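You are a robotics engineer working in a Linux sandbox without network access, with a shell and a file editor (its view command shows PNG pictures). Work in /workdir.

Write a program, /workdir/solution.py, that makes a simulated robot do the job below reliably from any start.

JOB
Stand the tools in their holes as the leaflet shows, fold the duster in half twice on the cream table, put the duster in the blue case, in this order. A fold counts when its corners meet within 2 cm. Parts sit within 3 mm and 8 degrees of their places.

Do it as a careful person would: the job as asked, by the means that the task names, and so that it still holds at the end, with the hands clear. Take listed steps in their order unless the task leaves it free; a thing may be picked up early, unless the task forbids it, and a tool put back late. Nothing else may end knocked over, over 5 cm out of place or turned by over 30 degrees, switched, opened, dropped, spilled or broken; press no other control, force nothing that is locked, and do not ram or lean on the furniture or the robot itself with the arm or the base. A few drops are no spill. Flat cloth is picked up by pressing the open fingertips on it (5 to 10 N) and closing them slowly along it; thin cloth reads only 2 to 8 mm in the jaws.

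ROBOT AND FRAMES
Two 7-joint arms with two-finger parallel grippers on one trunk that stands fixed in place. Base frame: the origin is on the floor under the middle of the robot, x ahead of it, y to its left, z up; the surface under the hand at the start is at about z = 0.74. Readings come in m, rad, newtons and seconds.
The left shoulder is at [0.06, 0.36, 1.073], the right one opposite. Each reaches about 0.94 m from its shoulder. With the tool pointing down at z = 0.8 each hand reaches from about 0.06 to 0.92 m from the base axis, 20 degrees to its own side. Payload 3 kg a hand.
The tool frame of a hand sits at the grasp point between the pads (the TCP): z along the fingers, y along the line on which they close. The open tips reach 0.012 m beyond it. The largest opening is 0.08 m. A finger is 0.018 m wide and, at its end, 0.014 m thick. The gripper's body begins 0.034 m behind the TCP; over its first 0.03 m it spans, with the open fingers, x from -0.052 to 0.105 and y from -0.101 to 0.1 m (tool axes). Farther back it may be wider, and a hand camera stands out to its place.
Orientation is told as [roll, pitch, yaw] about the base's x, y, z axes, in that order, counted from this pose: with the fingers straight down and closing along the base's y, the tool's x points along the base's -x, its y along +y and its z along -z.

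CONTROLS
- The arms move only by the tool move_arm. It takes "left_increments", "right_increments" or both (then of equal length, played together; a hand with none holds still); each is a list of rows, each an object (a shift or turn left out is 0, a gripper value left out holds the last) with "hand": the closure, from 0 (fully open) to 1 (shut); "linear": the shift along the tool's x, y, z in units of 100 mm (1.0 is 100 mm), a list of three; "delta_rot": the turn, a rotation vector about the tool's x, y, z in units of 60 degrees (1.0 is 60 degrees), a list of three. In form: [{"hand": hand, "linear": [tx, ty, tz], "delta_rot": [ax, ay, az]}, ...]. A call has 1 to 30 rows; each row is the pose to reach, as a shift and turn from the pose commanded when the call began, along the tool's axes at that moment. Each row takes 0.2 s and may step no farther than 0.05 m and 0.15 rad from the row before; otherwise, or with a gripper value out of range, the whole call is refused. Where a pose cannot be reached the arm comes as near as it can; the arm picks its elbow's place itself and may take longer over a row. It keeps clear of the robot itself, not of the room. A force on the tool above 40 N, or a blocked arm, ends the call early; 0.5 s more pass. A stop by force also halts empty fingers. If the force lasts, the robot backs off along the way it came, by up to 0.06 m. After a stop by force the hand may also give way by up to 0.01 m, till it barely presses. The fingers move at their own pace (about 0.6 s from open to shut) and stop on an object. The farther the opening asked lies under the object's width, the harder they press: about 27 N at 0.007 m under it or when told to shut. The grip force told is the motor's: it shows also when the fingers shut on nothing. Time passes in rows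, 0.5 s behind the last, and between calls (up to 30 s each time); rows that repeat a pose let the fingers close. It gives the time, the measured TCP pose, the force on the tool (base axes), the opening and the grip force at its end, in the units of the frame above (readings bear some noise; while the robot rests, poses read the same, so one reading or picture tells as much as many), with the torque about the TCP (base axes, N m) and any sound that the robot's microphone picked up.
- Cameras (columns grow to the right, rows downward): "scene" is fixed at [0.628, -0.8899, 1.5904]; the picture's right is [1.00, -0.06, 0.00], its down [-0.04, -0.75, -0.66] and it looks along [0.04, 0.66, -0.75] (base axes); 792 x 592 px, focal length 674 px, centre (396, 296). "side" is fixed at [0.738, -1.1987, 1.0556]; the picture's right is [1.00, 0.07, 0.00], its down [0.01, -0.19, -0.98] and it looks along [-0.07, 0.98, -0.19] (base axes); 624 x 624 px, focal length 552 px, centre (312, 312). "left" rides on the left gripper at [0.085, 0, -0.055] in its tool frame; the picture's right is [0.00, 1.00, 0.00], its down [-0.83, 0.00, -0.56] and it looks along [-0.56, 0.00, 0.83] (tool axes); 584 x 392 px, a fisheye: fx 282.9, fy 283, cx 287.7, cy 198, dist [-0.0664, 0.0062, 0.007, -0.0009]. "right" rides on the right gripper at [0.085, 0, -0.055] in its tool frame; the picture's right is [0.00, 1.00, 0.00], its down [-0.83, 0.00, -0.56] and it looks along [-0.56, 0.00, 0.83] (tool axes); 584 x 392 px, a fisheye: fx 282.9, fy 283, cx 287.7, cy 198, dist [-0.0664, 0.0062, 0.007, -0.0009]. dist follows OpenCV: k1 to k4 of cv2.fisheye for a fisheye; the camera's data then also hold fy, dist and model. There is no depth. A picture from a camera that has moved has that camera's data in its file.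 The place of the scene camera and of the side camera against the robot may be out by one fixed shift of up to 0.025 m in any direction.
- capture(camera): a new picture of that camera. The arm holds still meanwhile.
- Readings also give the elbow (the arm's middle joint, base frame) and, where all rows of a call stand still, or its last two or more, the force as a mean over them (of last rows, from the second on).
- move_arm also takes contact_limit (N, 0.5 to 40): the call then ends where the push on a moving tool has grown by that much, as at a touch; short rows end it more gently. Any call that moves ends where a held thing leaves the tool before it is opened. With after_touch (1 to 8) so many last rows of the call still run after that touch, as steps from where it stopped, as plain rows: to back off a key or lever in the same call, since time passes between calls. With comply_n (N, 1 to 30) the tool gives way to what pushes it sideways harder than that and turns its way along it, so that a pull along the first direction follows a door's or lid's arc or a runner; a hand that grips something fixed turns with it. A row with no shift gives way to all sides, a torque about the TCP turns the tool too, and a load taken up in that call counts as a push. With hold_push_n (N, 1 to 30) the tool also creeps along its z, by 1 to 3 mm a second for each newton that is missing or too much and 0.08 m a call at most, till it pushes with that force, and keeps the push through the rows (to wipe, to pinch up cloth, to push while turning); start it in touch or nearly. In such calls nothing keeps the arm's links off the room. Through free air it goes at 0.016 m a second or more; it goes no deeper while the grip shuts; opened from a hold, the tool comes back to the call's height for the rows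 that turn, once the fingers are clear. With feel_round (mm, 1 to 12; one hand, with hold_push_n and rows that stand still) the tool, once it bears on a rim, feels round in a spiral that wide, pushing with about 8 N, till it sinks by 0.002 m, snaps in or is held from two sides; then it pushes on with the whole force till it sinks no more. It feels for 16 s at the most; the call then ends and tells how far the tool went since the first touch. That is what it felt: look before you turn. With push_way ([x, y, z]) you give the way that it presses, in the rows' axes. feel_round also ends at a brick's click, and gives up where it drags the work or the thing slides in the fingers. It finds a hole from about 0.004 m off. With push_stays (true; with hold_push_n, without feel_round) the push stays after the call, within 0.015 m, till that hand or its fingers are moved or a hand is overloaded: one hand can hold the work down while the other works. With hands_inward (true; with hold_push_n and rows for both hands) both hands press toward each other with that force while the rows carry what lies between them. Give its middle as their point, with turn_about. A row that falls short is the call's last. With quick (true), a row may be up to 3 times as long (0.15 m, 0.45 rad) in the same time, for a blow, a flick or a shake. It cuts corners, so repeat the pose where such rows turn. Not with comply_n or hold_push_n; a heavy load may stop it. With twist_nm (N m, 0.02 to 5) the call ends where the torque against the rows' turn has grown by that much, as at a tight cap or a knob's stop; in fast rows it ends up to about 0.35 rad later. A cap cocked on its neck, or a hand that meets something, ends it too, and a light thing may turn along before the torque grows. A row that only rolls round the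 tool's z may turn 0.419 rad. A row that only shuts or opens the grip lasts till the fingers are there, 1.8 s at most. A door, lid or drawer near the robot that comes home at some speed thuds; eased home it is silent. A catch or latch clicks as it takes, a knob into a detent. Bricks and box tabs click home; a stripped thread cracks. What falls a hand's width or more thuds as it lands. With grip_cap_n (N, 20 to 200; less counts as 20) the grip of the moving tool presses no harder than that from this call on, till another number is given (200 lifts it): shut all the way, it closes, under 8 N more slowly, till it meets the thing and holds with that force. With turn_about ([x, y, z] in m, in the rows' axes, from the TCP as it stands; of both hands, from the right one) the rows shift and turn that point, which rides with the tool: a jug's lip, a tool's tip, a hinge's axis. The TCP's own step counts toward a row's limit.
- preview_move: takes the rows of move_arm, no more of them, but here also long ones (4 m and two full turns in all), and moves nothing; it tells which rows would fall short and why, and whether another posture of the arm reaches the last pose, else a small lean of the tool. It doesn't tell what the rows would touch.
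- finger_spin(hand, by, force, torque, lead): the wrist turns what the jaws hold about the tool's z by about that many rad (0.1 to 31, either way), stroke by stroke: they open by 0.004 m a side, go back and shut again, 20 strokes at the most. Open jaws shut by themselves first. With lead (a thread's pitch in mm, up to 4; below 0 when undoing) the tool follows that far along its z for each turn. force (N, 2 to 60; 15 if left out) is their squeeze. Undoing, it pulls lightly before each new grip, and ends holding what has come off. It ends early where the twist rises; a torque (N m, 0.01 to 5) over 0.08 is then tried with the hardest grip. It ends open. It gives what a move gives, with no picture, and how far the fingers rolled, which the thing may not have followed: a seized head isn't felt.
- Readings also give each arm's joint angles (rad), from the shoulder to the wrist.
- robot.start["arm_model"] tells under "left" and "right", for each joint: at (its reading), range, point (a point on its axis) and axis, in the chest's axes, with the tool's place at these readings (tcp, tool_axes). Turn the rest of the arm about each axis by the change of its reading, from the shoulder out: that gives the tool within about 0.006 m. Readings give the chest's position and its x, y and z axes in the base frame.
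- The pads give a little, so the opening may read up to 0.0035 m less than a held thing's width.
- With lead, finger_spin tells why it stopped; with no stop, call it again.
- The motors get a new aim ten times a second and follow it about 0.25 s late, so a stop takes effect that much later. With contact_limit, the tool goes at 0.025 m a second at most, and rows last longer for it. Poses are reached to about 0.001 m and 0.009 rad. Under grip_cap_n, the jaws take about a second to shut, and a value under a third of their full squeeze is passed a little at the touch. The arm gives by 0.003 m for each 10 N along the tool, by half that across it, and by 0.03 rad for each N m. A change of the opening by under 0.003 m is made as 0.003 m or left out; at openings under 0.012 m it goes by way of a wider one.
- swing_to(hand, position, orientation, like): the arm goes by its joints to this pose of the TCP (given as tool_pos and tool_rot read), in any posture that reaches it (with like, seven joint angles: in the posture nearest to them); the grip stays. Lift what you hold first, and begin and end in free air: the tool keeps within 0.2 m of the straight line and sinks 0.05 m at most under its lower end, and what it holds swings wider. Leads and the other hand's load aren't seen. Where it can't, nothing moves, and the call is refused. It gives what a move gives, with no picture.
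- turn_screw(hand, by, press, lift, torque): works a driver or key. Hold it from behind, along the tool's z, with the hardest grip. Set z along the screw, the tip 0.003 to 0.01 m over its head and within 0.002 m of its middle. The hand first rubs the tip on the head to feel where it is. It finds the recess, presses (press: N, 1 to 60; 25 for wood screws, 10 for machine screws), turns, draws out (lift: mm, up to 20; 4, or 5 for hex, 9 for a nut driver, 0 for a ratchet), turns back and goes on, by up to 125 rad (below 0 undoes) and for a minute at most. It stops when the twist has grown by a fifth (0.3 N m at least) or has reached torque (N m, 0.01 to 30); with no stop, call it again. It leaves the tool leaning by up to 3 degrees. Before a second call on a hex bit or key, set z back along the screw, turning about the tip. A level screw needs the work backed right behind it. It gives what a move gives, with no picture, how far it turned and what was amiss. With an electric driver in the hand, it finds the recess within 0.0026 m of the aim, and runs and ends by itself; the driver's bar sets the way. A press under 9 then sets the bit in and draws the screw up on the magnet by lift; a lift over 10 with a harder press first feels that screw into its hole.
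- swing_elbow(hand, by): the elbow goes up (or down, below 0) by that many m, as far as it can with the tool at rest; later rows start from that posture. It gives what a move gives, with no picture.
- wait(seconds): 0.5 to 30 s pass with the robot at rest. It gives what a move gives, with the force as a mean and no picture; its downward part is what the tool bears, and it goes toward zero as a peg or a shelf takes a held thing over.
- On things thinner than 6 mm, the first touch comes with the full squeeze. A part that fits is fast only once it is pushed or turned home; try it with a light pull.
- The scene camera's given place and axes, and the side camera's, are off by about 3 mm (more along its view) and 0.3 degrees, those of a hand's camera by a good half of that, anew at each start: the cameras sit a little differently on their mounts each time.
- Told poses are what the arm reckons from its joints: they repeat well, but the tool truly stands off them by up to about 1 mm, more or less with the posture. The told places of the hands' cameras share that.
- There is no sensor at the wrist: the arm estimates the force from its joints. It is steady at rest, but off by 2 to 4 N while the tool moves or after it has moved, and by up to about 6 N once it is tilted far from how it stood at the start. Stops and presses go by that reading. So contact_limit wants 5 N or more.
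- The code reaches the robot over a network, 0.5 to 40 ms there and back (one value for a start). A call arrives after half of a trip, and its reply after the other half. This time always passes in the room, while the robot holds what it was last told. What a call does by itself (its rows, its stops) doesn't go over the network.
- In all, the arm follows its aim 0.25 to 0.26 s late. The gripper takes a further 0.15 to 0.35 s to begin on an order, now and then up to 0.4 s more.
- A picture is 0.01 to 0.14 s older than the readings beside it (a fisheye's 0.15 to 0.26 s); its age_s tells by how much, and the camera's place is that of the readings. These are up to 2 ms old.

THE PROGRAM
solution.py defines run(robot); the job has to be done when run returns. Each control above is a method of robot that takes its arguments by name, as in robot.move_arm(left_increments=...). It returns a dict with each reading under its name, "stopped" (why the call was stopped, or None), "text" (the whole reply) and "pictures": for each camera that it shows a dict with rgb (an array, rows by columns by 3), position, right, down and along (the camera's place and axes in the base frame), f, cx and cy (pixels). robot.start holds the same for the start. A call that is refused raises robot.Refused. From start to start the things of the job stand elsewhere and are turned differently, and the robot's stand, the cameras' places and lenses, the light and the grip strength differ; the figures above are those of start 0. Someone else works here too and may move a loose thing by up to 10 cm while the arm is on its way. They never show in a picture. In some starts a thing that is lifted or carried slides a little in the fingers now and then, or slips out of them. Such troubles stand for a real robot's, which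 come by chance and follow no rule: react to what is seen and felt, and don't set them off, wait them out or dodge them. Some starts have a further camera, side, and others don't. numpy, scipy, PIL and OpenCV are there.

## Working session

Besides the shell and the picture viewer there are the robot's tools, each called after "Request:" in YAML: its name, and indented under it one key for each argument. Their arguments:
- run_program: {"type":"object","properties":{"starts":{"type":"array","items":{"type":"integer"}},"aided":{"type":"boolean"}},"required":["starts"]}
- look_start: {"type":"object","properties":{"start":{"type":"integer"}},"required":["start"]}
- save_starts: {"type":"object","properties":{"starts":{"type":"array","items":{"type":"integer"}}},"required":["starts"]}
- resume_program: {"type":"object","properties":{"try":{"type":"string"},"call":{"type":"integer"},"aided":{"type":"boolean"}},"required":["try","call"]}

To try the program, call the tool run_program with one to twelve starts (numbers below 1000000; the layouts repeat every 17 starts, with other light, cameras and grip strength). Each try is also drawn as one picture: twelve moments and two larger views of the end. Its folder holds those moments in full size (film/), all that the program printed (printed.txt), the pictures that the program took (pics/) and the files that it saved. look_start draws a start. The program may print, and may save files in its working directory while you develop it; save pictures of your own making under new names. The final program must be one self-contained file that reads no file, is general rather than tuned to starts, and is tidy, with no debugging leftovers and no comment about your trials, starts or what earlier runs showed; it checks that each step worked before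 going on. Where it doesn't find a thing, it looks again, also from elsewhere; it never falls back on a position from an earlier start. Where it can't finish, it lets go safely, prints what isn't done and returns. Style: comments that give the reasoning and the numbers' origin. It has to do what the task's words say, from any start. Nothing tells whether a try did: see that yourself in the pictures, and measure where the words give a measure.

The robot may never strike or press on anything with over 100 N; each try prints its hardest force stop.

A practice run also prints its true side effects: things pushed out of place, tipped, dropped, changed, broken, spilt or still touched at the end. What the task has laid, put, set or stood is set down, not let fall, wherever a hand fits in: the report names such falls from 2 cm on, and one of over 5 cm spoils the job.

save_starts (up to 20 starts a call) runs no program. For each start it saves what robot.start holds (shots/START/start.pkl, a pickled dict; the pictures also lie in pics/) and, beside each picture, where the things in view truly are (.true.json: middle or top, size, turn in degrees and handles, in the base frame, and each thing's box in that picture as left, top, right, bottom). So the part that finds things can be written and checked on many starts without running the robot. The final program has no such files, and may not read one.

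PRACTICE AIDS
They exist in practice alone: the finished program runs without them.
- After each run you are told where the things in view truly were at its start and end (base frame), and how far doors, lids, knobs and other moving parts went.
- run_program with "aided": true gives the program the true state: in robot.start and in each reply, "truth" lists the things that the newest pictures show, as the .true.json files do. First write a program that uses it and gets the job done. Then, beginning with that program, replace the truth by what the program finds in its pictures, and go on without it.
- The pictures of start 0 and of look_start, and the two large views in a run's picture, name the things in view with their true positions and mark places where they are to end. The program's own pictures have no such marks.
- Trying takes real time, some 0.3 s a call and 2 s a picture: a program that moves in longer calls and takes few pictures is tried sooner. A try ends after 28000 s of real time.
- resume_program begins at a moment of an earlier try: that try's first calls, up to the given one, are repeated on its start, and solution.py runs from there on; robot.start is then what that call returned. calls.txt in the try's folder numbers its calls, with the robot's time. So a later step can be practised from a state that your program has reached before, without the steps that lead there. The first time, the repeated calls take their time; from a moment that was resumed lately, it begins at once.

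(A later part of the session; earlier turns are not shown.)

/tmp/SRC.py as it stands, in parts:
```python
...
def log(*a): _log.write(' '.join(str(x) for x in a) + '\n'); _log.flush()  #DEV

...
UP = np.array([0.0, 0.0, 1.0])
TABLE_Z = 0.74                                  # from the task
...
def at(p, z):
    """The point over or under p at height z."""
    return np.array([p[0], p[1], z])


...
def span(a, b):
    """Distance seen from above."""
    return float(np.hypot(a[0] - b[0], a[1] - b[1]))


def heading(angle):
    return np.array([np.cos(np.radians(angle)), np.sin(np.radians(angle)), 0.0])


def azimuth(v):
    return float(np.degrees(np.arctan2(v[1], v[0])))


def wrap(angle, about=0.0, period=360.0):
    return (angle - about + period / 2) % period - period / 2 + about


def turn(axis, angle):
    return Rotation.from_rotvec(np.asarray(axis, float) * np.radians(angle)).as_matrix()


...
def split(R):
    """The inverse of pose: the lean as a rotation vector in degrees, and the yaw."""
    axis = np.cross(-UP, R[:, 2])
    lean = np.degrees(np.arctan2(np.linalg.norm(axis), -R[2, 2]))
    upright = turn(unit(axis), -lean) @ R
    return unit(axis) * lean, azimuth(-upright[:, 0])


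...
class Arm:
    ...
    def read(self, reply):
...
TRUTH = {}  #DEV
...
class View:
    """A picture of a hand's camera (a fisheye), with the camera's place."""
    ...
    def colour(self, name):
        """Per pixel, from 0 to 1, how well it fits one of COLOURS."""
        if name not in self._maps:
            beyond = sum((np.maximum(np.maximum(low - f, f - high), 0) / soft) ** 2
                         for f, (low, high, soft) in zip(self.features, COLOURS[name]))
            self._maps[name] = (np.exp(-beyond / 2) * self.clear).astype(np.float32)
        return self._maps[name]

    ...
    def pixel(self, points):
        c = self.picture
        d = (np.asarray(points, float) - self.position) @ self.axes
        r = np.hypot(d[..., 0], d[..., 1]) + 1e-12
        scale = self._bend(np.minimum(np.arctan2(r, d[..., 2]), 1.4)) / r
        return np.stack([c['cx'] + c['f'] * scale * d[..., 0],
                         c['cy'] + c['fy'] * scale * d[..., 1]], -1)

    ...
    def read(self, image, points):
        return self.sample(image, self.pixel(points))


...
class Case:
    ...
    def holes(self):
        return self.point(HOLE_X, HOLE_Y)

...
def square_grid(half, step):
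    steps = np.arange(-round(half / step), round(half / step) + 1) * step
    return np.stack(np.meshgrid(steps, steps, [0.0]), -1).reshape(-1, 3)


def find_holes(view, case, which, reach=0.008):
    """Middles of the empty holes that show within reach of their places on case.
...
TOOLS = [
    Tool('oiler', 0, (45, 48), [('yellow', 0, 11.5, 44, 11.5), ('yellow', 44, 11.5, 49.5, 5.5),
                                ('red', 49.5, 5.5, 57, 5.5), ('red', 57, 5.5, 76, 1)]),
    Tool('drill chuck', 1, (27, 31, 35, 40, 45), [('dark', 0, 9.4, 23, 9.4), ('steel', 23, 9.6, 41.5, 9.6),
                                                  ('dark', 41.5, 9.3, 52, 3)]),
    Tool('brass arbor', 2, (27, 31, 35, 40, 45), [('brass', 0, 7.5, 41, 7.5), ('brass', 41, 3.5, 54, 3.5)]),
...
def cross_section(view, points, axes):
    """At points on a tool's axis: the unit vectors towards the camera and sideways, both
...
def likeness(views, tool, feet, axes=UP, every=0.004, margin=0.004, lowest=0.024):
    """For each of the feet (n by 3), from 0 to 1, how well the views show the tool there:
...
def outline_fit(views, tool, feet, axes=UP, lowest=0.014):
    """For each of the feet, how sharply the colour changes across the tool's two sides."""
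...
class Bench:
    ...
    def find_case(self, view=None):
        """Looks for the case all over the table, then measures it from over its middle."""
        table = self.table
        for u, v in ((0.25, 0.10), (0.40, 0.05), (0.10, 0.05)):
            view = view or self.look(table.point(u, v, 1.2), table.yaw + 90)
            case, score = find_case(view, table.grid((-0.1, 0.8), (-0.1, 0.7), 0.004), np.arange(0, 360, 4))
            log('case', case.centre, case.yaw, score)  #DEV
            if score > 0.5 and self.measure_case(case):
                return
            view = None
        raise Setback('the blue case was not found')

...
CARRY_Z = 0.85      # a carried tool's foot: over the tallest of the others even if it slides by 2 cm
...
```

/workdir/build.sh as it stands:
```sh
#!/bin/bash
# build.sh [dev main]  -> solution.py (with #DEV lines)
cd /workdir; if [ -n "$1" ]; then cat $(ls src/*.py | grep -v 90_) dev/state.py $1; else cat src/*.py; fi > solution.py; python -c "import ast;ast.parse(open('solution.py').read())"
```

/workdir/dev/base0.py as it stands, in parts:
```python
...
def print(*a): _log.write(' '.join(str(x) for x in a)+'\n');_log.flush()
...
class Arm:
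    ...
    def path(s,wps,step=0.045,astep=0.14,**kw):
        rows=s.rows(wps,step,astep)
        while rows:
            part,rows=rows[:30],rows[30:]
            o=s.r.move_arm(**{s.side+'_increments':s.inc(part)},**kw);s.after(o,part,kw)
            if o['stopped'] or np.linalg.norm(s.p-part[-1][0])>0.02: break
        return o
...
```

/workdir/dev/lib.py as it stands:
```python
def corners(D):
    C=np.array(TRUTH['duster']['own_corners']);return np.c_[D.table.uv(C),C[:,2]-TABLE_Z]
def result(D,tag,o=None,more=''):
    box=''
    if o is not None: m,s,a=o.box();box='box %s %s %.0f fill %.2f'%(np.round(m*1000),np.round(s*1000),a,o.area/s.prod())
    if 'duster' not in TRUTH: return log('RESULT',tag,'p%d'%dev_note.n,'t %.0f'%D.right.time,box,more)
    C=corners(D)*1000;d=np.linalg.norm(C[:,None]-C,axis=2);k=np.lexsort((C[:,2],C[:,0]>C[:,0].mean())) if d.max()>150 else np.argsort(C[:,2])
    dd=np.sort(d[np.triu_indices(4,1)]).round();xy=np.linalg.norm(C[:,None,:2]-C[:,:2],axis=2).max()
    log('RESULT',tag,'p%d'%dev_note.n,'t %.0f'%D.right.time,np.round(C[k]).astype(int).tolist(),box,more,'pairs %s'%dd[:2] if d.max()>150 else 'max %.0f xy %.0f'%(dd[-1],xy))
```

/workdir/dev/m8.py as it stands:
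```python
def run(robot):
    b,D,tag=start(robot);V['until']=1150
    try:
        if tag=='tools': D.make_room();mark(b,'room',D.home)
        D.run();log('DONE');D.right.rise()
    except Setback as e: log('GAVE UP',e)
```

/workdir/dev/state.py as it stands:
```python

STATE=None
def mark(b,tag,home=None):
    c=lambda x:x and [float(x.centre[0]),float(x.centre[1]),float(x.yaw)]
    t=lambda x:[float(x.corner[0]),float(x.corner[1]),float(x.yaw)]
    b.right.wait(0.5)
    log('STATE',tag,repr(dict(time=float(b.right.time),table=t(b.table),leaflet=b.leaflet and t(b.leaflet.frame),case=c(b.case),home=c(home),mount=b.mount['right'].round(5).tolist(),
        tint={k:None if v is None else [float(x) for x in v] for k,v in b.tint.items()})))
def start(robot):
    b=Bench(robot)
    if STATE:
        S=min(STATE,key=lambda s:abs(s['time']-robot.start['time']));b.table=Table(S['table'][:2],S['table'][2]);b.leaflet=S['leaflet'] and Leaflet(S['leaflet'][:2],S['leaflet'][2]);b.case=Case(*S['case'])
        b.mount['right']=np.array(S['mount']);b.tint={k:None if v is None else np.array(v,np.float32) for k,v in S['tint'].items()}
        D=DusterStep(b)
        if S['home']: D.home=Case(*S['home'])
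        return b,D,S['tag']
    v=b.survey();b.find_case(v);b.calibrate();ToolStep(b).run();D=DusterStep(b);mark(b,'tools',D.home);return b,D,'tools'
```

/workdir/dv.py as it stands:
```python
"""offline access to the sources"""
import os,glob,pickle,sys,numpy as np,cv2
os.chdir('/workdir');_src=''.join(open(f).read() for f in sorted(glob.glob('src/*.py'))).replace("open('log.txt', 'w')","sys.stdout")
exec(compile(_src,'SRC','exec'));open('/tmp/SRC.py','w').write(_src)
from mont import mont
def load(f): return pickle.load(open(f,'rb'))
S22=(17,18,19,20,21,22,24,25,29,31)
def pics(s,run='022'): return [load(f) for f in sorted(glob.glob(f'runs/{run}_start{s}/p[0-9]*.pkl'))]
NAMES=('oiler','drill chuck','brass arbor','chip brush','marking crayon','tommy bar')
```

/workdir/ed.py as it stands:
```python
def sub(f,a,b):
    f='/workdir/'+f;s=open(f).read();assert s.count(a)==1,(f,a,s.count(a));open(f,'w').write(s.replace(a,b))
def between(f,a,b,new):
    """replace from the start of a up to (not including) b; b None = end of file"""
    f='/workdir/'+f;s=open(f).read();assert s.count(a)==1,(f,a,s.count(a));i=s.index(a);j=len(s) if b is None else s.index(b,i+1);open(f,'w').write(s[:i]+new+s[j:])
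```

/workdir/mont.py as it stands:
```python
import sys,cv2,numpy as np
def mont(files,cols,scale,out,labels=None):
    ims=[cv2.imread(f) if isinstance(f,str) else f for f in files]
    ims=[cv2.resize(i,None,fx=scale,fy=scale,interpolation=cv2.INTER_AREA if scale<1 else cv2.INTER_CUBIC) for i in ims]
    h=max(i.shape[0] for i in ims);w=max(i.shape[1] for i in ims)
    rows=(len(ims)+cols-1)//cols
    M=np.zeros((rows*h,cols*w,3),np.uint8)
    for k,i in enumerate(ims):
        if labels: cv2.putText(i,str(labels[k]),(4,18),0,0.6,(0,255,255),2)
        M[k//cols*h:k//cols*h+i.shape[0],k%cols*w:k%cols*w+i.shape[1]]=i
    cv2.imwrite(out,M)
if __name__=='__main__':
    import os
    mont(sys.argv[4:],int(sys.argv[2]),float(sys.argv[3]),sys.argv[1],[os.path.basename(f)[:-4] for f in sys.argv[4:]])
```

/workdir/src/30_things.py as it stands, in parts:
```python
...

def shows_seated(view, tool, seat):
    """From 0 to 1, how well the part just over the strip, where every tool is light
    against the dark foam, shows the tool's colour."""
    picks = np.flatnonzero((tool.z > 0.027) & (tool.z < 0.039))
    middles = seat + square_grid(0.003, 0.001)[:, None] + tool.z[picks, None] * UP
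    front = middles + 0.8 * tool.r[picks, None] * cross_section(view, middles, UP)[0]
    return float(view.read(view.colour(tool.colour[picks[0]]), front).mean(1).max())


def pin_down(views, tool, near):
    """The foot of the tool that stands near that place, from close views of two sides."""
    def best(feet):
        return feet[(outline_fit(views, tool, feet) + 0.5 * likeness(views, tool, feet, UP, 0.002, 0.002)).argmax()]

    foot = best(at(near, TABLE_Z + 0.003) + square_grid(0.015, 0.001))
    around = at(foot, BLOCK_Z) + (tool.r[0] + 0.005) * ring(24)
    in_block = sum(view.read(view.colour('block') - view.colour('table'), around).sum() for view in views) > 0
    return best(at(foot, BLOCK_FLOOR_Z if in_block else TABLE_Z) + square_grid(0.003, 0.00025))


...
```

View /workdir/v/a.png

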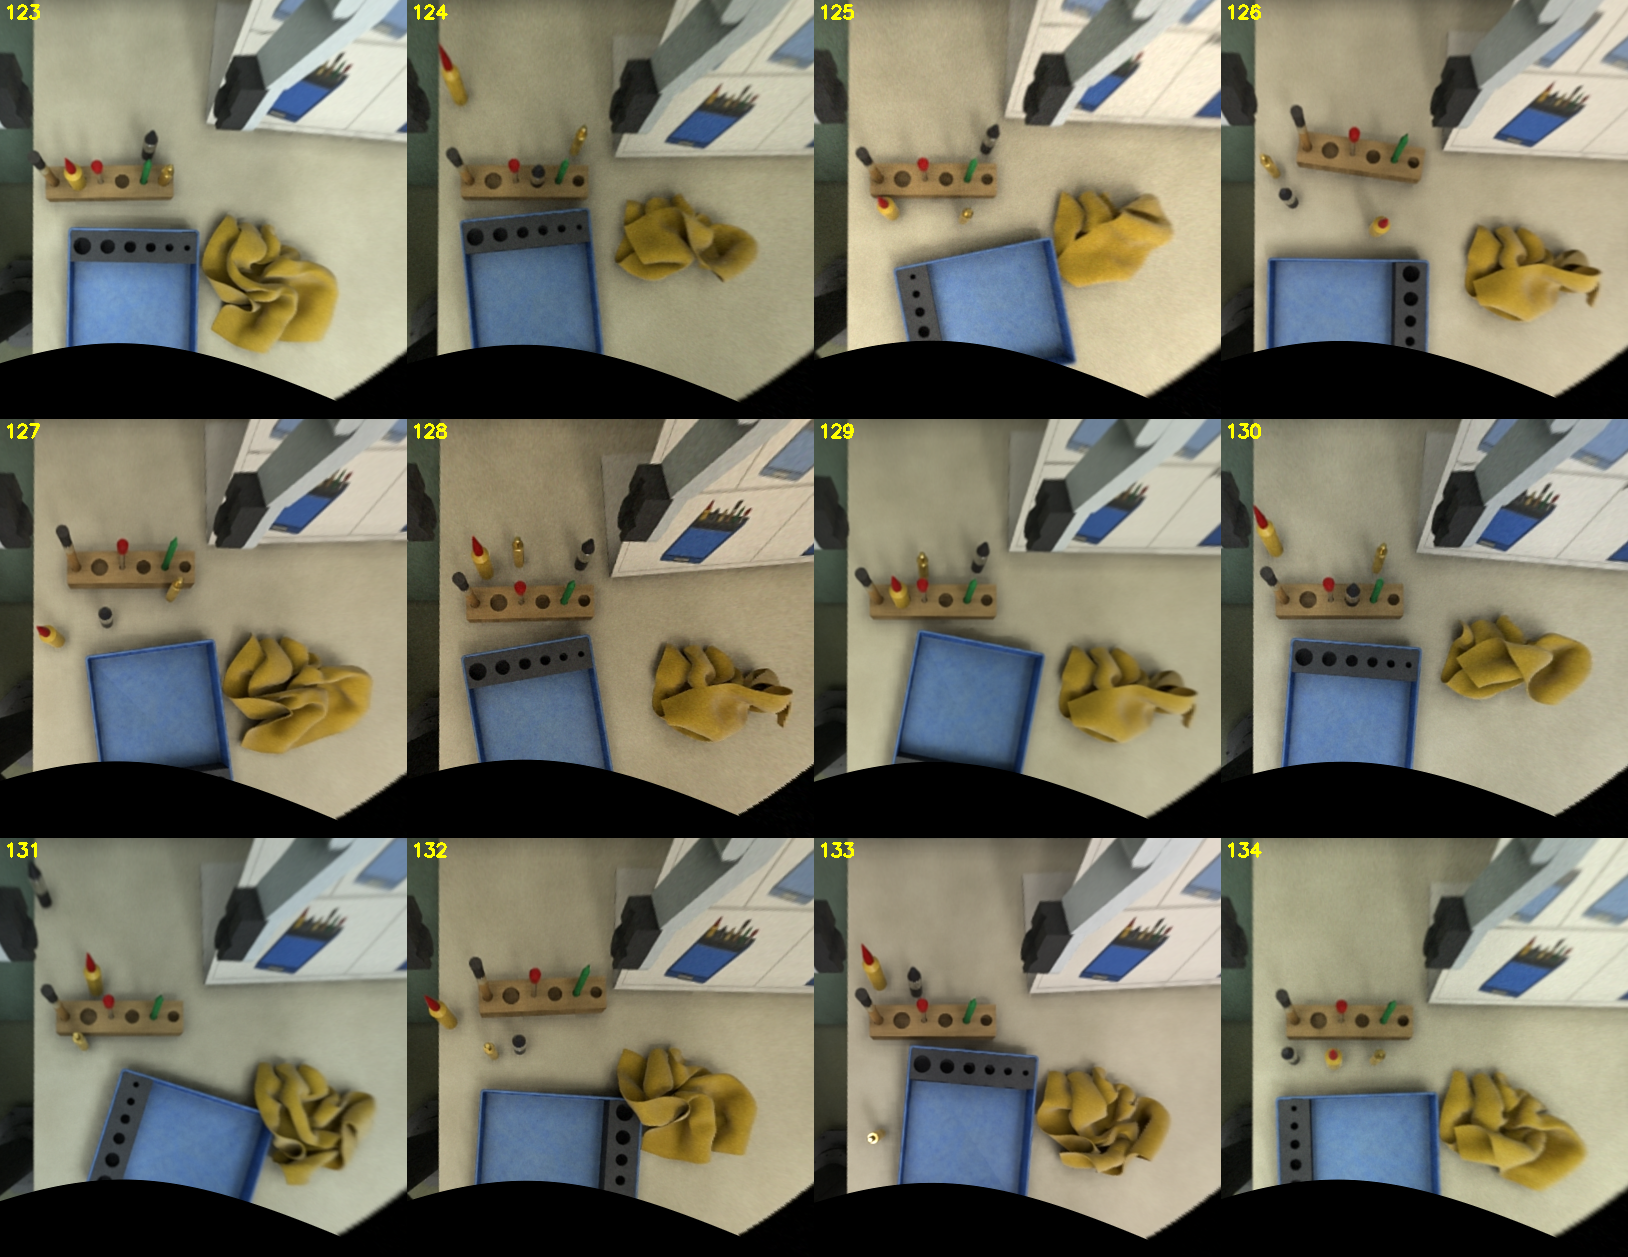

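```bash
cd /workdir; sed -i "s/V\['until'\]=1150/V['until']=1500/" dev/m8.py; ./build.sh "dev/lib.py dev/m8.py"; cat rs.py; grep -h '^STATE' runs/072_start123/log.txt | cut -c1-40; grep -E 'SEARCH|CLOSE' runs/025*/log.txt | head -8 | cut -c1-200; ls -d runs/025*
```

```text
"""rs.py MAIN TAG TRY[:time]...: builds solution.py to resume with the last STATE TAG of each TRY before that time"""
import sys,re,os
main,tag=sys.argv[1:3];states=[]
for a in sys.argv[3:]:
    tr,*t=a.split(':');S=[eval(l.split(' ',2)[2]) for l in open(f'runs/{tr}/log.txt') if l.startswith(f'STATE {tag} ')]
    S=[s for s in S if not t or s['time']<float(t[0])+1][-1];S['tag']=tag;S['time']=float(t[0]) if t else S['time'];states.append(S)
    print(tr,[l[:30].strip() for l in open(f'runs/{tr}/calls.txt') if any(abs(float(x)-S['time'])<0.06 for x in re.findall(r'\d+\.\d+',l[:40]))])
os.system(f'./build.sh "dev/lib.py {main}"');s=open('solution.py').read().replace('STATE=None','STATE='+repr(states));open('solution.py','w').write(s)
STATE tools {'time': 270.9, 'table': [0.
STATE room {'time': 329.5, 'table': [0.2
STATE fold1 {'time': 663.4, 'table': [0.
STATE fold2 {'time': 707.9, 'table': [0.
STATE case {'time': 787.6, 'table': [0.2
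STATE fold1 {'time': 1121.9, 'table': [0
STATE fold2 {'time': 1166.5, 'table': [0
STATE case {'time': 1217.6, 'table': [0.
runs/025_start1/log.txt:SEARCH 26
runs/025_start1/log.txt:CLOSE oiler 29 {'name': 'oiler', 'centre': [0.779, -0.187, 0.752], 'size': [0.023, 0.023, 0.076], 'yaw': 50.0, 'tilt': 90, 'foot_top_z': [0.736, 0.768]}
runs/025_start1/log.txt:CLOSE marking crayon 31 {'name': 'marking crayon', 'centre': [0.676, -0.062, 0.763], 'size': [0.01, 0.01, 0.07], 'yaw': 37.0, 'tilt': 90, 'foot_top_z': [0.758, 0.768]}
runs/025_start1/log.txt:CLOSE tommy bar 33 {'name': 'tommy bar', 'centre': [0.595, -0.029, 0.746], 'size': [0.014, 0.014, 0.064], 'yaw': -140.0, 'tilt': 85, 'foot_top_z': [0.735, 0.757]}
runs/025_start3/log.txt:SEARCH 27
runs/025_start3/log.txt:CLOSE brass arbor 30 {'name': 'brass arbor', 'centre': [0.437, -0.042, 0.748], 'size': [0.015, 0.015, 0.054], 'yaw': -70.0, 'tilt': 90, 'foot_top_z': [0.737, 0.759]}
runs/025_start3/log.txt:CLOSE marking crayon 32 {'name': 'marking crayon', 'centre': [0.609, -0.197, 0.745], 'size': [0.01, 0.01, 0.07], 'yaw': 83.0, 'tilt': 90, 'foot_top_z': [0.739, 0.751]}
runs/025_start3/log.txt:CLOSE tommy bar 34 {'name': 'tommy bar', 'centre': [0.497, -0.066, 0.746], 'size': [0.014, 0.014, 0.064], 'yaw': 41.0, 'tilt': 85, 'foot_top_z': [0.734, 0.758]}
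runs/025_start0
runs/025_start1
runs/025_start3
runs/025_start4
runs/025_start6
runs/025_start8
```

```bash
cd /workdir; cat > /tmp/a.py <<'E'
from dv import *
import re
ims=[];lab=[]
for f in sorted(glob.glob('runs/025*/log.txt')):
    for l in open(f):
        m=re.match(r'CLOSE (.*) (\d+) (\{.*)',l)
        if not m: continue
        t=eval(m.group(3));n=int(m.group(2))
        if t['centre'][2]<0.7: continue
        pic,T,p,R=load(f[:-7]+'p%03d.pkl'%n);v=View(pic,0.08)
        c=np.array(t['centre']);g=np.arange(-.09,.09,.0008);a,b=np.meshgrid(g,g)
        im=v.read(v.rgb,c+a[...,None]*heading(-45)-b[...,None]*heading(45))[...,::-1]
        ims.append(np.clip(im*1.2,0,255).astype(np.uint8));lab.append('%s %d %s z%.0f t%d'%(f[14:-8],n,m.group(1).split()[-1],c[2]*1000-740,t['tilt']))
print(np.round(v.position-c,3))
mont(ims,7,1,'v/a.png',lab)
E
python - < /tmp/a.py
```

```text
[-0.062 -0.063  0.174]
```

View /workdir/v/a.png

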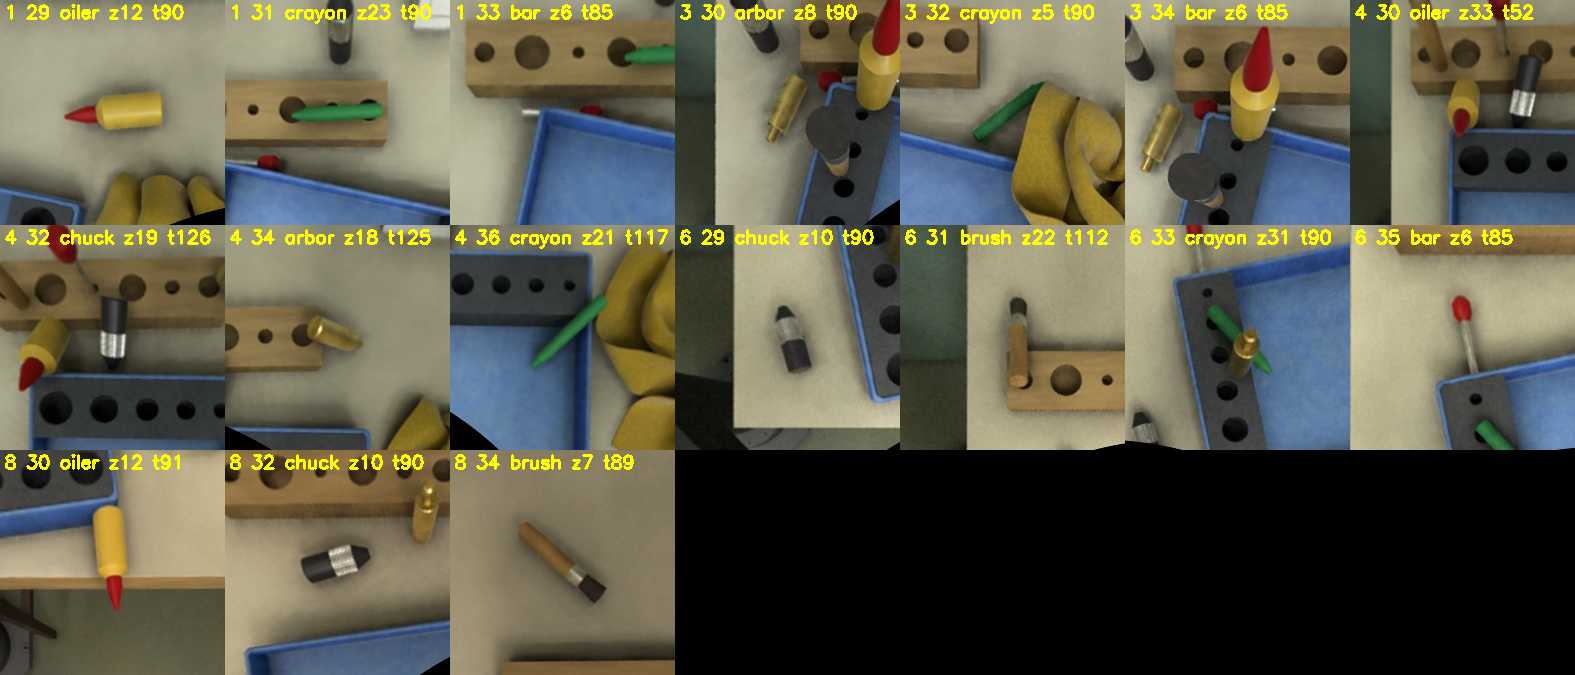

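```bash
cd /workdir; cat > /tmp/a.py <<'E'
from dv import *
res={t.name:([],[]) for t in TOOLS}
for f in sorted(glob.glob('runs/0[67][289]*/log.txt')):
    S=[eval(l.split(' ',2)[2]) for l in open(f) if l.startswith('STATE tools')]
    if not S or not os.path.exists(f[:-7]+'p028.pkl'): continue
    S=S[0];case=Case(*S['case'])
    for n in range(9,54):
        if not os.path.exists(f[:-7]+'p%03d.pkl'%n): break
        pic,T,p,R=load(f[:-7]+'p%03d.pkl'%n)
        if 'blue case' not in T or span(T['blue case']['centre'],case.centre)>0.004: continue
        over=case.holes().mean(0)
        if span(p,over)>0.09 or abs(p[2]-0.89)>0.025 or abs(wrap(split(R)[1]-case.yaw-90,0,180))>35: continue
        v=View(pic,0.08,np.array(S['mount']),np.array(S['tint']['right'],np.float32))
        for t in TOOLS:
            seat=case.seat(t);c=T.get(t.name,{}).get('centre')
            inn=c is not None and span(c,seat)<0.004 and c[2]<0.80
            if c is not None and not inn and span(c,seat)<0.03: continue
            if v.read(v.clear,seat+0.03*UP)<1: continue
            feet=seat+square_grid(0.002,0.001)
            picks=np.flatnonzero((t.z>0.028)&(t.z<0.038));mid=feet[:,None]+t.z[picks,None]*UP
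            toward,aside,_=cross_section(v,mid,UP)
            light=1-np.maximum(v.colour('foam'),np.maximum(v.colour('dark'),v.colour('blue')))
            B=np.mean([v.read(light,mid+t.r[picks,None]*(np.cos(a)*toward+np.sin(a)*aside)).mean(1) for a in (-.5,0,.5)],0).max()
            res[t.name][int(inn)].append((likeness([v],t,feet,UP,0.002,0.002).max(),outline_fit([v],t,feet,UP,0.024).max(),B))
for k,(e,s) in res.items():
    print(k,len(e),len(s))
    for nm,x in(('empty',e),('seated',s)):
        if x: print('  ',nm,np.round(np.percentile(x,[0,5,50,95,100],axis=0).T,2).tolist())
E
python - < /tmp/a.py
```

```text
oiler 0 42
   seated [[0.76, 0.96, 0.99, 1.0, 1.0], [0.59, 0.63, 0.67, 0.71, 0.72], [1.0, 1.0, 1.0, 1.0, 1.0]]
drill chuck 16 41
   empty [[0.01, 0.02, 0.29, 0.45, 0.46], [0.25, 0.26, 0.36, 0.55, 0.72], [0.0, 0.0, 0.14, 0.56, 0.61]]
   seated [[0.06, 0.14, 0.27, 0.45, 0.57], [0.3, 0.32, 0.39, 0.49, 0.52], [0.0, 0.0, 0.03, 0.12, 0.37]]
brass arbor 17 39
   empty [[0.0, 0.0, 0.0, 0.0, 0.0], [0.2, 0.22, 0.29, 0.47, 0.5], [0.0, 0.0, 0.13, 0.43, 0.59]]
   seated [[0.37, 0.59, 0.78, 0.92, 1.0], [0.5, 0.53, 0.63, 0.74, 0.75], [0.36, 1.0, 1.0, 1.0, 1.0]]
chip brush 19 38
   empty [[0.0, 0.0, 0.11, 0.36, 0.38], [0.13, 0.14, 0.19, 0.24, 0.25], [0.0, 0.0, 0.06, 0.37, 0.39]]
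   seated [[0.31, 0.61, 0.9, 0.98, 0.99], [0.51, 0.52, 0.57, 0.64, 0.68], [1.0, 1.0, 1.0, 1.0, 1.0]]
marking crayon 22 35
   empty [[0.0, 0.0, 0.0, 0.0, 0.0], [0.14, 0.16, 0.2, 0.25, 0.46], [0.0, 0.0, 0.02, 0.26, 0.27]]
   seated [[1.0, 1.0, 1.0, 1.0, 1.0], [0.35, 0.38, 0.45, 0.52, 0.58], [1.0, 1.0, 1.0, 1.0, 1.0]]
tommy bar 23 34
   empty [[0.0, 0.01, 0.04, 0.07, 0.07], [0.07, 0.1, 0.17, 0.26, 0.51], [0.0, 0.0, 0.02, 0.21, 0.34]]
   seated [[0.83, 0.83, 0.86, 0.92, 0.95], [0.4, 0.42, 0.47, 0.55, 0.57], [0.0, 0.0, 0.01, 0.09, 0.24]]
```

```bash
cd /workdir; cat > /tmp/a.py <<'E'
from dv import *
ims=[];lab=[];t=TOOLS[1];rows=[]
for f in sorted(glob.glob('runs/0[67][289]*/log.txt')):
    S=[eval(l.split(' ',2)[2]) for l in open(f) if l.startswith('STATE tools')]
    if not S or not os.path.exists(f[:-7]+'p028.pkl'): continue
    S=S[0];case=Case(*S['case'])
    for n in range(9,54):
        if not os.path.exists(f[:-7]+'p%03d.pkl'%n): break
        pic,T,p,R=load(f[:-7]+'p%03d.pkl'%n)
        if 'blue case' not in T or span(T['blue case']['centre'],case.centre)>0.004: continue
        over=case.holes().mean(0)
        if span(p,over)>0.01 or abs(p[2]-0.9)>0.005 or abs(wrap(split(R)[1]-case.yaw-90,0,180))>5: continue
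        v=View(pic,0.08,np.array(S['mount']),np.array(S['tint']['right'],np.float32))
        x,y=v.pixel(case.seat(t)+0.03*UP).astype(int)
        h=find_holes(v,case,[1],0.003)
        ims.append(cv2.resize(np.clip(pic['rgb'][y-45:y+45,x-45:x+45,::-1]*1.5,0,255).astype(np.uint8),None,fx=2,fy=2));lab.append(f[14:-8]+' h%d'%len(h))
mont(ims[:27],9,1,'v/a.png',lab[:27]);print(lab)
E
python - < /tmp/a.py
```

```text
['102 h0', '103 h0', '104 h0', '105 h0', '107 h0', '108 h0', '110 h0', '111 h0', '115 h0', '118 h0', '106 h0', '109 h1', '111 h0', '112 h0', '113 h0', '114 h0', '116 h0', '117 h0', '119 h0', '120 h0', '121 h0', '122 h0', '123 h0', '123 h0', '124 h0', '125 h0', '126 h0', '127 h0', '128 h0', '129 h0', '130 h0', '131 h0', '132 h0', '133 h0', '133 h0', '133 h0', '133 h0', '134 h0']
```

View /workdir/v/a.png

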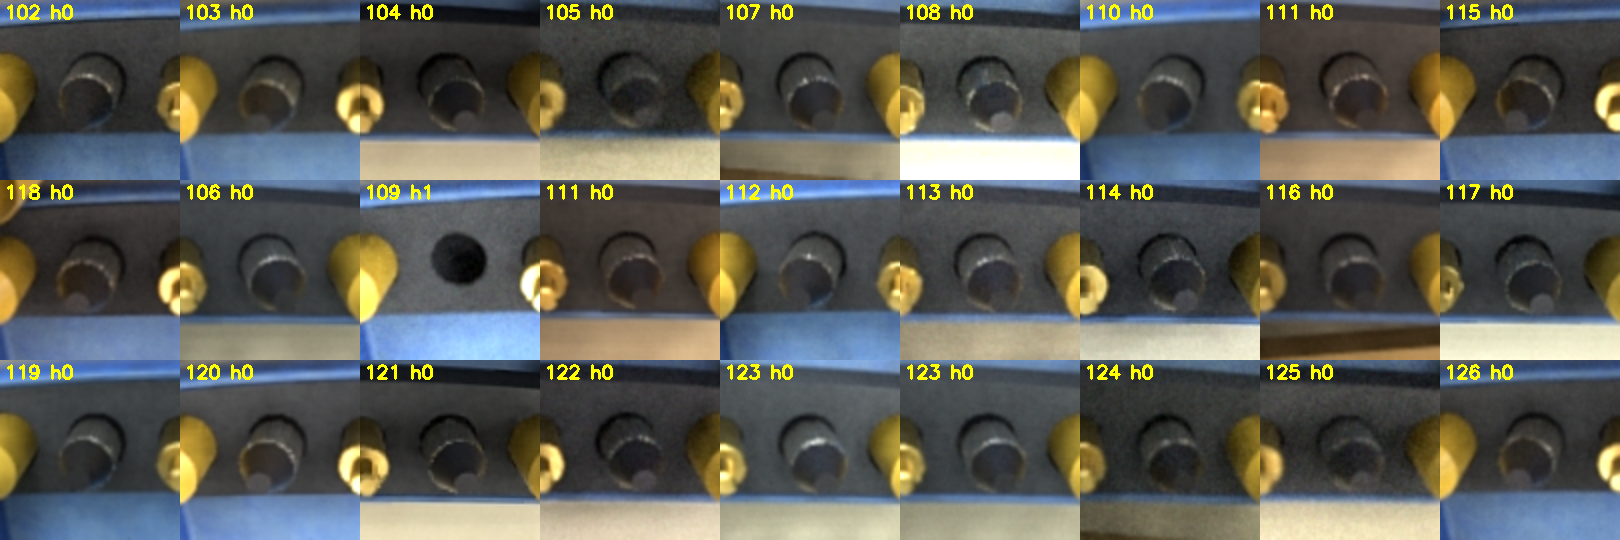

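```bash
cd /workdir; cat > /tmp/a.py <<'E'
from ed import *
f='src/30_things.py'
between(f,"def shows_seated(view, tool, seat):","def pin_down(",'''def shows_seated(view, tool, case):
    """Whether the tool shows at its hole and the hole does not. The chuck
    is as dark as the foam, so for that one the covered hole has to do."""
    alike = likeness([view], tool, case.seat(tool) + square_grid(0.002, 0.001), UP, 0.002, 0.002).max()
    return (alike > 0.3 or set(tool.colour) <= {'dark', 'steel'}) and not find_holes(view, case, [tool.hole], 0.003)


''')
open(f,'a').write('''

def fallen_fit(views, tool, feet, axes, every):
    """For tools in any attitude: their likeness, and how sharply the colour changes at their
    sides, at their ends and between their bands. Attitudes that pierce the table score 0."""
    marks = np.r_[0, np.flatnonzero(tool.colour[1:] != tool.colour[:-1]), len(tool.z) - 1]
    sharp = outline_fit(views, tool, feet, axes, 0.0)
    for view, k in itertools.product(views, marks):
        front = feet + tool.z[k] * axes + 0.7 * tool.r[k] * cross_section(view, feet, axes)[0]
        change = view.read(view.ln, front + 0.002 * axes) - view.read(view.ln, front - 0.002 * axes)
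        sharp += np.minimum(np.linalg.norm(change, axis=1), 0.8) / (2 * len(views) * len(marks))
    lowest = (feet[:, 2:] + tool.z[::8] * axes[:, 2:] - tool.r[::8] * np.sqrt(1 - axes[:, 2:] ** 2)).min(1)
    alike = likeness(views, tool, feet, axes, every, every, 0.002)
    return alike, (sharp + 0.6 * alike) * (lowest > TABLE_Z - 0.003)


def find_fallen(views, tool, near, reach):
    """The tool as it lies or leans within reach of that place: (likeness, foot, axis towards its top).
    Its most telling band is looked for first, and all attitudes are tried about the likeliest places."""
    colour = next(c for c in ('red', 'green', 'brass', 'dark') if c in tool.colour)
    band = np.percentile(tool.z[tool.colour == colour], 35)
    places = np.vstack([at(near, TABLE_Z + z) + square_grid(reach, 0.003) for z in np.arange(0.006, 0.04, 0.006)])
    # The foam and the duster have such colours too, but over a wider patch.
    spot = sum(view.read(view.colour(colour) - 0.7 * cv2.blur(view.colour(colour), (41, 41)), places) for view in views)
    places = places[np.argsort(-spot)[:300]]
    axes = np.array([np.sin(tilt) * heading(yaw) + np.cos(tilt) * UP
                     for tilt in np.radians((55, 72, 90, 108, 125)) for yaw in range(0, 360, 15)])
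    places, axes = np.repeat(places, len(axes), 0), np.tile(axes, (len(places), 1))
    shake = np.random.default_rng(0).normal
    for size in (0.004, 0.003, 0.002, 0.0015, 0.001, 0.0007, 0.0005):
        best = np.argsort(-fallen_fit(views, tool, places - band * axes, axes, 0.004)[1])[:int(1e4 * size)]
        jitter = shake(0, size, (2, len(best), 100, 3)) * (np.arange(100) > 0)[:, None]
        places, axes = (places[best, None] + jitter[0]).reshape(-1, 3), (axes[best, None] + 30 * jitter[1]).reshape(-1, 3)
        axes /= np.linalg.norm(axes, axis=1, keepdims=True)
    alike, score = fallen_fit(views, tool, places - band * axes, axes, 0.003)
    k = score.argmax()
    log('fallen', tool.name, places[k] + (tool.height / 2 - band) * axes[k], 'az %.0f tilt %.0f alike %.2f score %.2f' % (azimuth(axes[k]), np.degrees(np.arccos(axes[k, 2])), alike[k], score[k]), TRUTH.get(tool.name))  #DEV
    return alike[k], places[k] - band * axes[k], axes[k]
''')
E
python - < /tmp/a.py; cat > /tmp/b.py <<'E'
from dv import *
import re,time
ims=[];lab=[]
for f in sorted(glob.glob('runs/025*/log.txt')):
    for l in open(f):
        m=re.match(r'SEARCH (\d+)',l)
        if m: ns=int(m.group(1));wide=[View(load(f[:-7]+'p%03d.pkl'%(ns+i))[0]) for i in range(3)];tint=wide[1].tint
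        m=re.match(r'CLOSE (.*) (\d+) (\{.*)',l)
        if not m: continue
        t=eval(m.group(3));n=int(m.group(2));tool=TOOLS[NAMES.index(m.group(1))]
        if t['centre'][2]<0.7: continue
        c=np.array(t['centre']);print(f[14:-8],n,c,t['tilt'],t['yaw'])
        W=[v for v in wide if v.read(v.clear,c)>0.5][:2]
        if W: t0=time.time();find_fallen(W,tool,c+[.03,.02,0],0.18)
        L=[load(f[:-7]+'p%03d.pkl'%k) for k in (n,n+1) if os.path.exists(f[:-7]+'p%03d.pkl'%k)]
        vs=[View(x[0],0.08,tint=tint) for x in L if span(x[2],c)<0.012 ]
        al,foot,ax=find_fallen(vs,tool,c+[.01,.005,0],0.05);print('   views',len(W),len(vs),'err',np.round((foot+ax*tool.height/2-c)*1000),'%.1fs'%(time.time()-t0))
E
python - < /tmp/b.py | sed 's/ None//; s/fallen [a-z ]*/    /'
```

```text
1 29 [ 0.779 -0.187  0.752] 90 50.0
    [ 0.7819 -0.1891  0.7502] az 138 tilt 92 alike 0.98 score 1.18
    [ 0.7785 -0.1865  0.752 ] az 139 tilt 91 alike 0.98 score 1.43
   views 2 2 err [-1.  0. -0.] 3.4s
1 31 [ 0.676 -0.062  0.763] 90 37.0
    [ 0.6772 -0.0612  0.7597] az 138 tilt 93 alike 1.00 score 1.34
    [ 0.6758 -0.0618  0.763 ] az 139 tilt 88 alike 1.00 score 1.55
   views 2 2 err [-0.  0.  0.] 3.1s
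1 33 [ 0.595 -0.029  0.746] 85 -140.0
    [ 0.5942 -0.0258  0.7533] az -49 tilt 92 alike 0.92 score 1.29
    [ 0.5952 -0.0287  0.7461] az -49 tilt 84 alike 0.79 score 1.28
   views 2 2 err [0. 0. 0.] 2.8s
3 30 [ 0.437 -0.042  0.748] 90 -70.0
    [ 0.4373 -0.039   0.7518] az -158 tilt 95 alike 0.93 score 1.17
    [ 0.4355 -0.04    0.7518] az -160 tilt 95 alike 0.94 score 1.28
   views 2 2 err [-1.  2.  4.] 2.3s
3 32 [ 0.609 -0.197  0.745] 90 83.0
    [ 0.6039 -0.1937  0.7517] az 172 tilt 89 alike 1.00 score 1.37
    [ 0.6003 -0.2026  0.7678] az 2 tilt 111 alike 0.88 score 1.46
   views 2 2 err [-9. -6. 23.] 3.2s
3 34 [ 0.497 -0.066  0.746] 85 41.0
    [ 0.4969 -0.064   0.754 ] az 138 tilt 81 alike 0.81 score 1.33
    [ 0.496  -0.0661  0.7519] az 138 tilt 85 alike 0.83 score 1.42
   views 2 2 err [-1. -0.  6.] 3.0s
4 30 [ 0.482 -0.092  0.773] 52 -45.0
    [ 0.483  -0.0927  0.7741] az -136 tilt 54 alike 0.97 score 1.36
    [ 0.4842 -0.0915  0.7761] az -136 tilt 54 alike 0.94 score 1.56
   views 2 2 err [2. 0. 3.] 3.4s
4 32 [ 0.533 -0.112  0.759] 126 149.0
    [ 0.5033 -0.1104  0.7631] az -45 tilt 123 alike 0.72 score 1.07
    [ 0.5098 -0.1219  0.777 ] az 153 tilt 47 alike 0.85 score 1.09
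   views 2 2 err [-23. -10.  18.] 2.4s
4 34 [ 0.636 -0.159  0.758] 125 136.0
    [ 0.5649 -0.3169  0.7661] az -87 tilt 95 alike 0.70 score 0.98
    [ 0.6375 -0.1582  0.7586] az -45 tilt 124 alike 0.97 score 1.32
   views 2 2 err [1. 1. 1.] 2.4s
4 36 [ 0.539 -0.258  0.761] 117 -59.0
    [ 0.5395 -0.2569  0.7646] az 177 tilt 121 alike 0.93 score 1.24
    [ 0.5405 -0.2579  0.7632] az 176 tilt 118 alike 0.98 score 1.48
   views 2 2 err [1. 0. 2.] 3.2s
6 29 [ 0.283 -0.187  0.75 ] 90 -29.0
    [ 0.3238 -0.2802  0.7563] az -147 tilt 130 alike 0.55 score 1.20
    [ 0.2842 -0.1882  0.7468] az 61 tilt 89 alike 0.90 score 1.49
   views 1 2 err [ 1. -1. -3.] 1.9s
6 31 [0.496 0.027 0.762] 112 -29.0
    [0.4986 0.0274 0.7584] az 50 tilt 112 alike 0.89 score 1.09
    [0.5001 0.0253 0.7596] az 50 tilt 113 alike 0.96 score 1.37
   views 2 2 err [ 4. -2. -2.] 3.7s
6 33 [ 0.398 -0.188  0.771] 90 178.0
    [ 0.3971 -0.1934  0.7641] az -91 tilt 90 alike 0.91 score 1.33
    [ 0.4    -0.1904  0.7665] az -92 tilt 93 alike 0.83 score 1.33
   views 2 2 err [ 2. -2. -5.] 3.1s
6 35 [ 0.439 -0.097  0.746] 85 -34.0
    [ 0.4395 -0.1004  0.7432] az 57 tilt 88 alike 0.82 score 1.30
    [ 0.4417 -0.0996  0.7426] az 56 tilt 86 alike 0.89 score 1.47
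   views 2 2 err [ 3. -3. -3.] 2.9s
8 30 [ 0.414 -0.412  0.752] 91 140.0
    [ 0.5828 -0.2898  0.7698] az -53 tilt 102 alike 0.22 score 0.98
    [ 0.4136 -0.4116  0.751 ] az -130 tilt 93 alike 1.00 score 1.52
   views 1 2 err [-0.  0. -1.] 2.6s
8 32 [ 0.532 -0.077  0.75 ] 90 61.0
    [ 0.5325 -0.0766  0.7474] az -31 tilt 89 alike 0.81 score 1.33
    [ 0.5327 -0.076   0.749 ] az -30 tilt 90 alike 0.66 score 1.50
   views 2 2 err [ 1.  1. -1.] 2.4s
8 34 [0.617 0.076 0.747] 89 -175.0
    [0.6178 0.079  0.7445] az -85 tilt 91 alike 0.90 score 1.16
    [0.6174 0.0779 0.7453] az -86 tilt 92 alike 0.86 score 1.29
   views 2 2 err [ 0.  2. -2.] 3.9s
```

```bash
cd /workdir; cat > /tmp/b.py <<'E'
from dv import *
import re
out=[]
for f in sorted(glob.glob('runs/0[3567][25689]*/log.txt')):
    txt=open(f).read()
    S=[eval(l.split(' ',2)[2]) for l in txt.split('\n') if l.startswith('STATE tools')]
    if not S or 'inhand' not in txt: continue
    S=S[0]
    for n in range(9,50):
        if not os.path.exists(f[:-7]+'p%03d.pkl'%n): break
        pic,T,p,R=load(f[:-7]+'p%03d.pkl'%n)
        for t in TOOLS:
            c=T.get(t.name,{}).get('centre')
            if c is None or c[2]<0.83 or np.linalg.norm(p-c)>0.06: continue
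            rise=p[2]-CARRY_Z
            if abs(rise-0.042)>0.022: continue
            v=View(pic,0.08,np.array(S['mount']),np.array(S['tint']['right'],np.float32))
            sl,ti=(x.ravel() for x in np.meshgrid(np.arange(-.003,.028,.001),np.arange(-24,25,2)))
            axes=np.array([turn(R[:,1],a)@UP for a in ti]);feet=p-(rise+sl)[:,None]*axes
            al,sc=fallen_fit([v],t,feet,axes,0.002);k=sc.argmax();k0=(sc*(ti==0)).argmax()
            ts=p[2]-rise+t.height/2-c[2]
            out.append((f[5:-8],n,t.name.split()[-1],round(ts*1000),T[t.name]['tilt'],round(sl[k]*1000),int(ti[k]),round(sl[k0]*1000),round(sc[k]-sc[k0],2),round(al[k],2)))
print(len(out))
for nm in ('oiler','chuck','arbor','brush','crayon','bar'):
    o=np.array([x[3:] for x in out if x[2]==nm]);print(nm,len(o),'slide err',np.percentile(o[:,4]-o[:,0],[0,5,50,95,100]),'tilt',np.percentile(o[:,3],[0,5,50,95,100]),'gain',np.percentile(o[:,5],[50,95,100]))
for x in out:
    if x[4]>3 or x[3]>6 or x[8]>0.12: print(x)
E
python - < /tmp/b.py | head -60
```

```text
299
oiler 50 slide err [-3. -2.  1.  2.  3.] tilt [ 0.   2.   4.  11.1 14. ] gain [0.075  0.1565 0.25  ]
chuck 48 slide err [-1.   -1.    0.    4.65  7.  ] tilt [-4.  -2.6  4.  10.  14. ] gain [0.01  0.093 0.16 ]
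arbor 49 slide err [-4. -3.  0.  2.  2.] tilt [-18.   -5.2   4.   23.2  24. ] gain [0.05 0.17 0.19]
brush 53 slide err [-28.  -14.8   0.    2.    2. ] tilt [-8.  0.  2. 18. 22.] gain [0.02  0.154 0.24 ]
crayon 50 slide err [-2.   -1.    0.    1.55  2.  ] tilt [-8.  -6.  -2.  13.5 24. ] gain [0.01 0.05 0.17]
bar 49 slide err [-2. -1.  1.  2.  3.] tilt [-22.   -8.    0.   21.2  24. ] gain [0.02 0.08 0.13]
('036_start57', 11, 'oiler', 0, 1, 0, 8, 1, np.float64(0.25), np.float64(1.0))
('036_start59', 20, 'brush', 25, 14, 4, 18, -3, np.float64(0.15), np.float64(0.51))
('036_start59', 23, 'brush', 25, 14, 5, 18, -3, np.float64(0.16), np.float64(0.55))
('036_start59', 26, 'brush', 25, 14, 4, 18, -3, np.float64(0.24), np.float64(0.49))
('036_start59', 34, 'brush', 3, 1, -3, 14, 4, np.float64(0.16), np.float64(0.8))
('036_start68', 17, 'arbor', 1, 0, 0, 8, 0, np.float64(0.13), np.float64(0.77))
('055_start85', 17, 'arbor', 0, 0, -1, 6, -2, np.float64(0.15), np.float64(0.82))
('055_start85', 26, 'bar', 0, 0, 2, 14, 1, np.float64(0.13), np.float64(0.7))
('055_start87', 11, 'oiler', 0, 1, 0, 4, -1, np.float64(0.14), np.float64(0.98))
('055_start88', 43, 'bar', 4, 20, 5, -22, 5, np.float64(0.04), np.float64(0.89))
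('055_start90', 11, 'oiler', 1, 1, 0, 10, 1, np.float64(0.13), np.float64(1.0))
('055_start94', 11, 'oiler', 0, 0, 0, 4, 0, np.float64(0.14), np.float64(1.0))
('055_start94', 17, 'arbor', 1, 0, -2, 6, 0, np.float64(0.15), np.float64(0.69))
('068_start104', 11, 'oiler', 1, 1, 1, 4, 0, np.float64(0.18), np.float64(0.92))
('068_start115', 17, 'arbor', 0, 1, -1, 16, -2, np.float64(0.19), np.float64(0.87))
('069_start109', 11, 'oiler', 0, 0, 1, 4, 2, np.float64(0.14), np.float64(0.95))
('069_start112', 14, 'chuck', 1, 0, 1, 10, 8, np.float64(0.16), np.float64(0.55))
('069_start113', 17, 'arbor', 0, 1, -1, 18, 1, np.float64(0.18), np.float64(0.97))
('069_start114', 11, 'oiler', 10, 1, 8, 4, 8, np.float64(0.17), np.float64(0.89))
('069_start114', 23, 'crayon', 13, 1, 10, 18, 15, np.float64(0.1), np.float64(0.91))
('072_start123', 23, 'crayon', 15, 1, 14, 2, 14, np.float64(0.0), np.float64(1.0))
('072_start127', 23, 'crayon', 3, 0, 3, 2, 4, np.float64(0.17), np.float64(1.0))
('072_start130', 17, 'arbor', 0, 1, 0, 8, 2, np.float64(0.17), np.float64(0.91))
('072_start131', 11, 'oiler', 7, 0, 5, 6, 5, np.float64(0.11), np.float64(0.89))
('072_start131', 17, 'arbor', 0, 0, -1, 6, 1, np.float64(0.17), np.float64(0.99))
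('072_start132', 26, 'bar', 0, 4, 0, 0, 0, np.float64(0.0), np.float64(0.91))
('072_start133', 14, 'chuck', 18, 1, 17, 2, 18, np.float64(0.01), np.float64(0.12))
('072_start133', 37, 'arbor', 15, 1, 14, 20, 11, np.float64(0.15), np.float64(0.31))
('072_start133', 42, 'brush', 17, 0, 9, 6, 16, np.float64(0.04), np.float64(0.62))
('072_start133', 47, 'crayon', 9, 1, 8, 0, 8, np.float64(0.0), np.float64(1.0))
```

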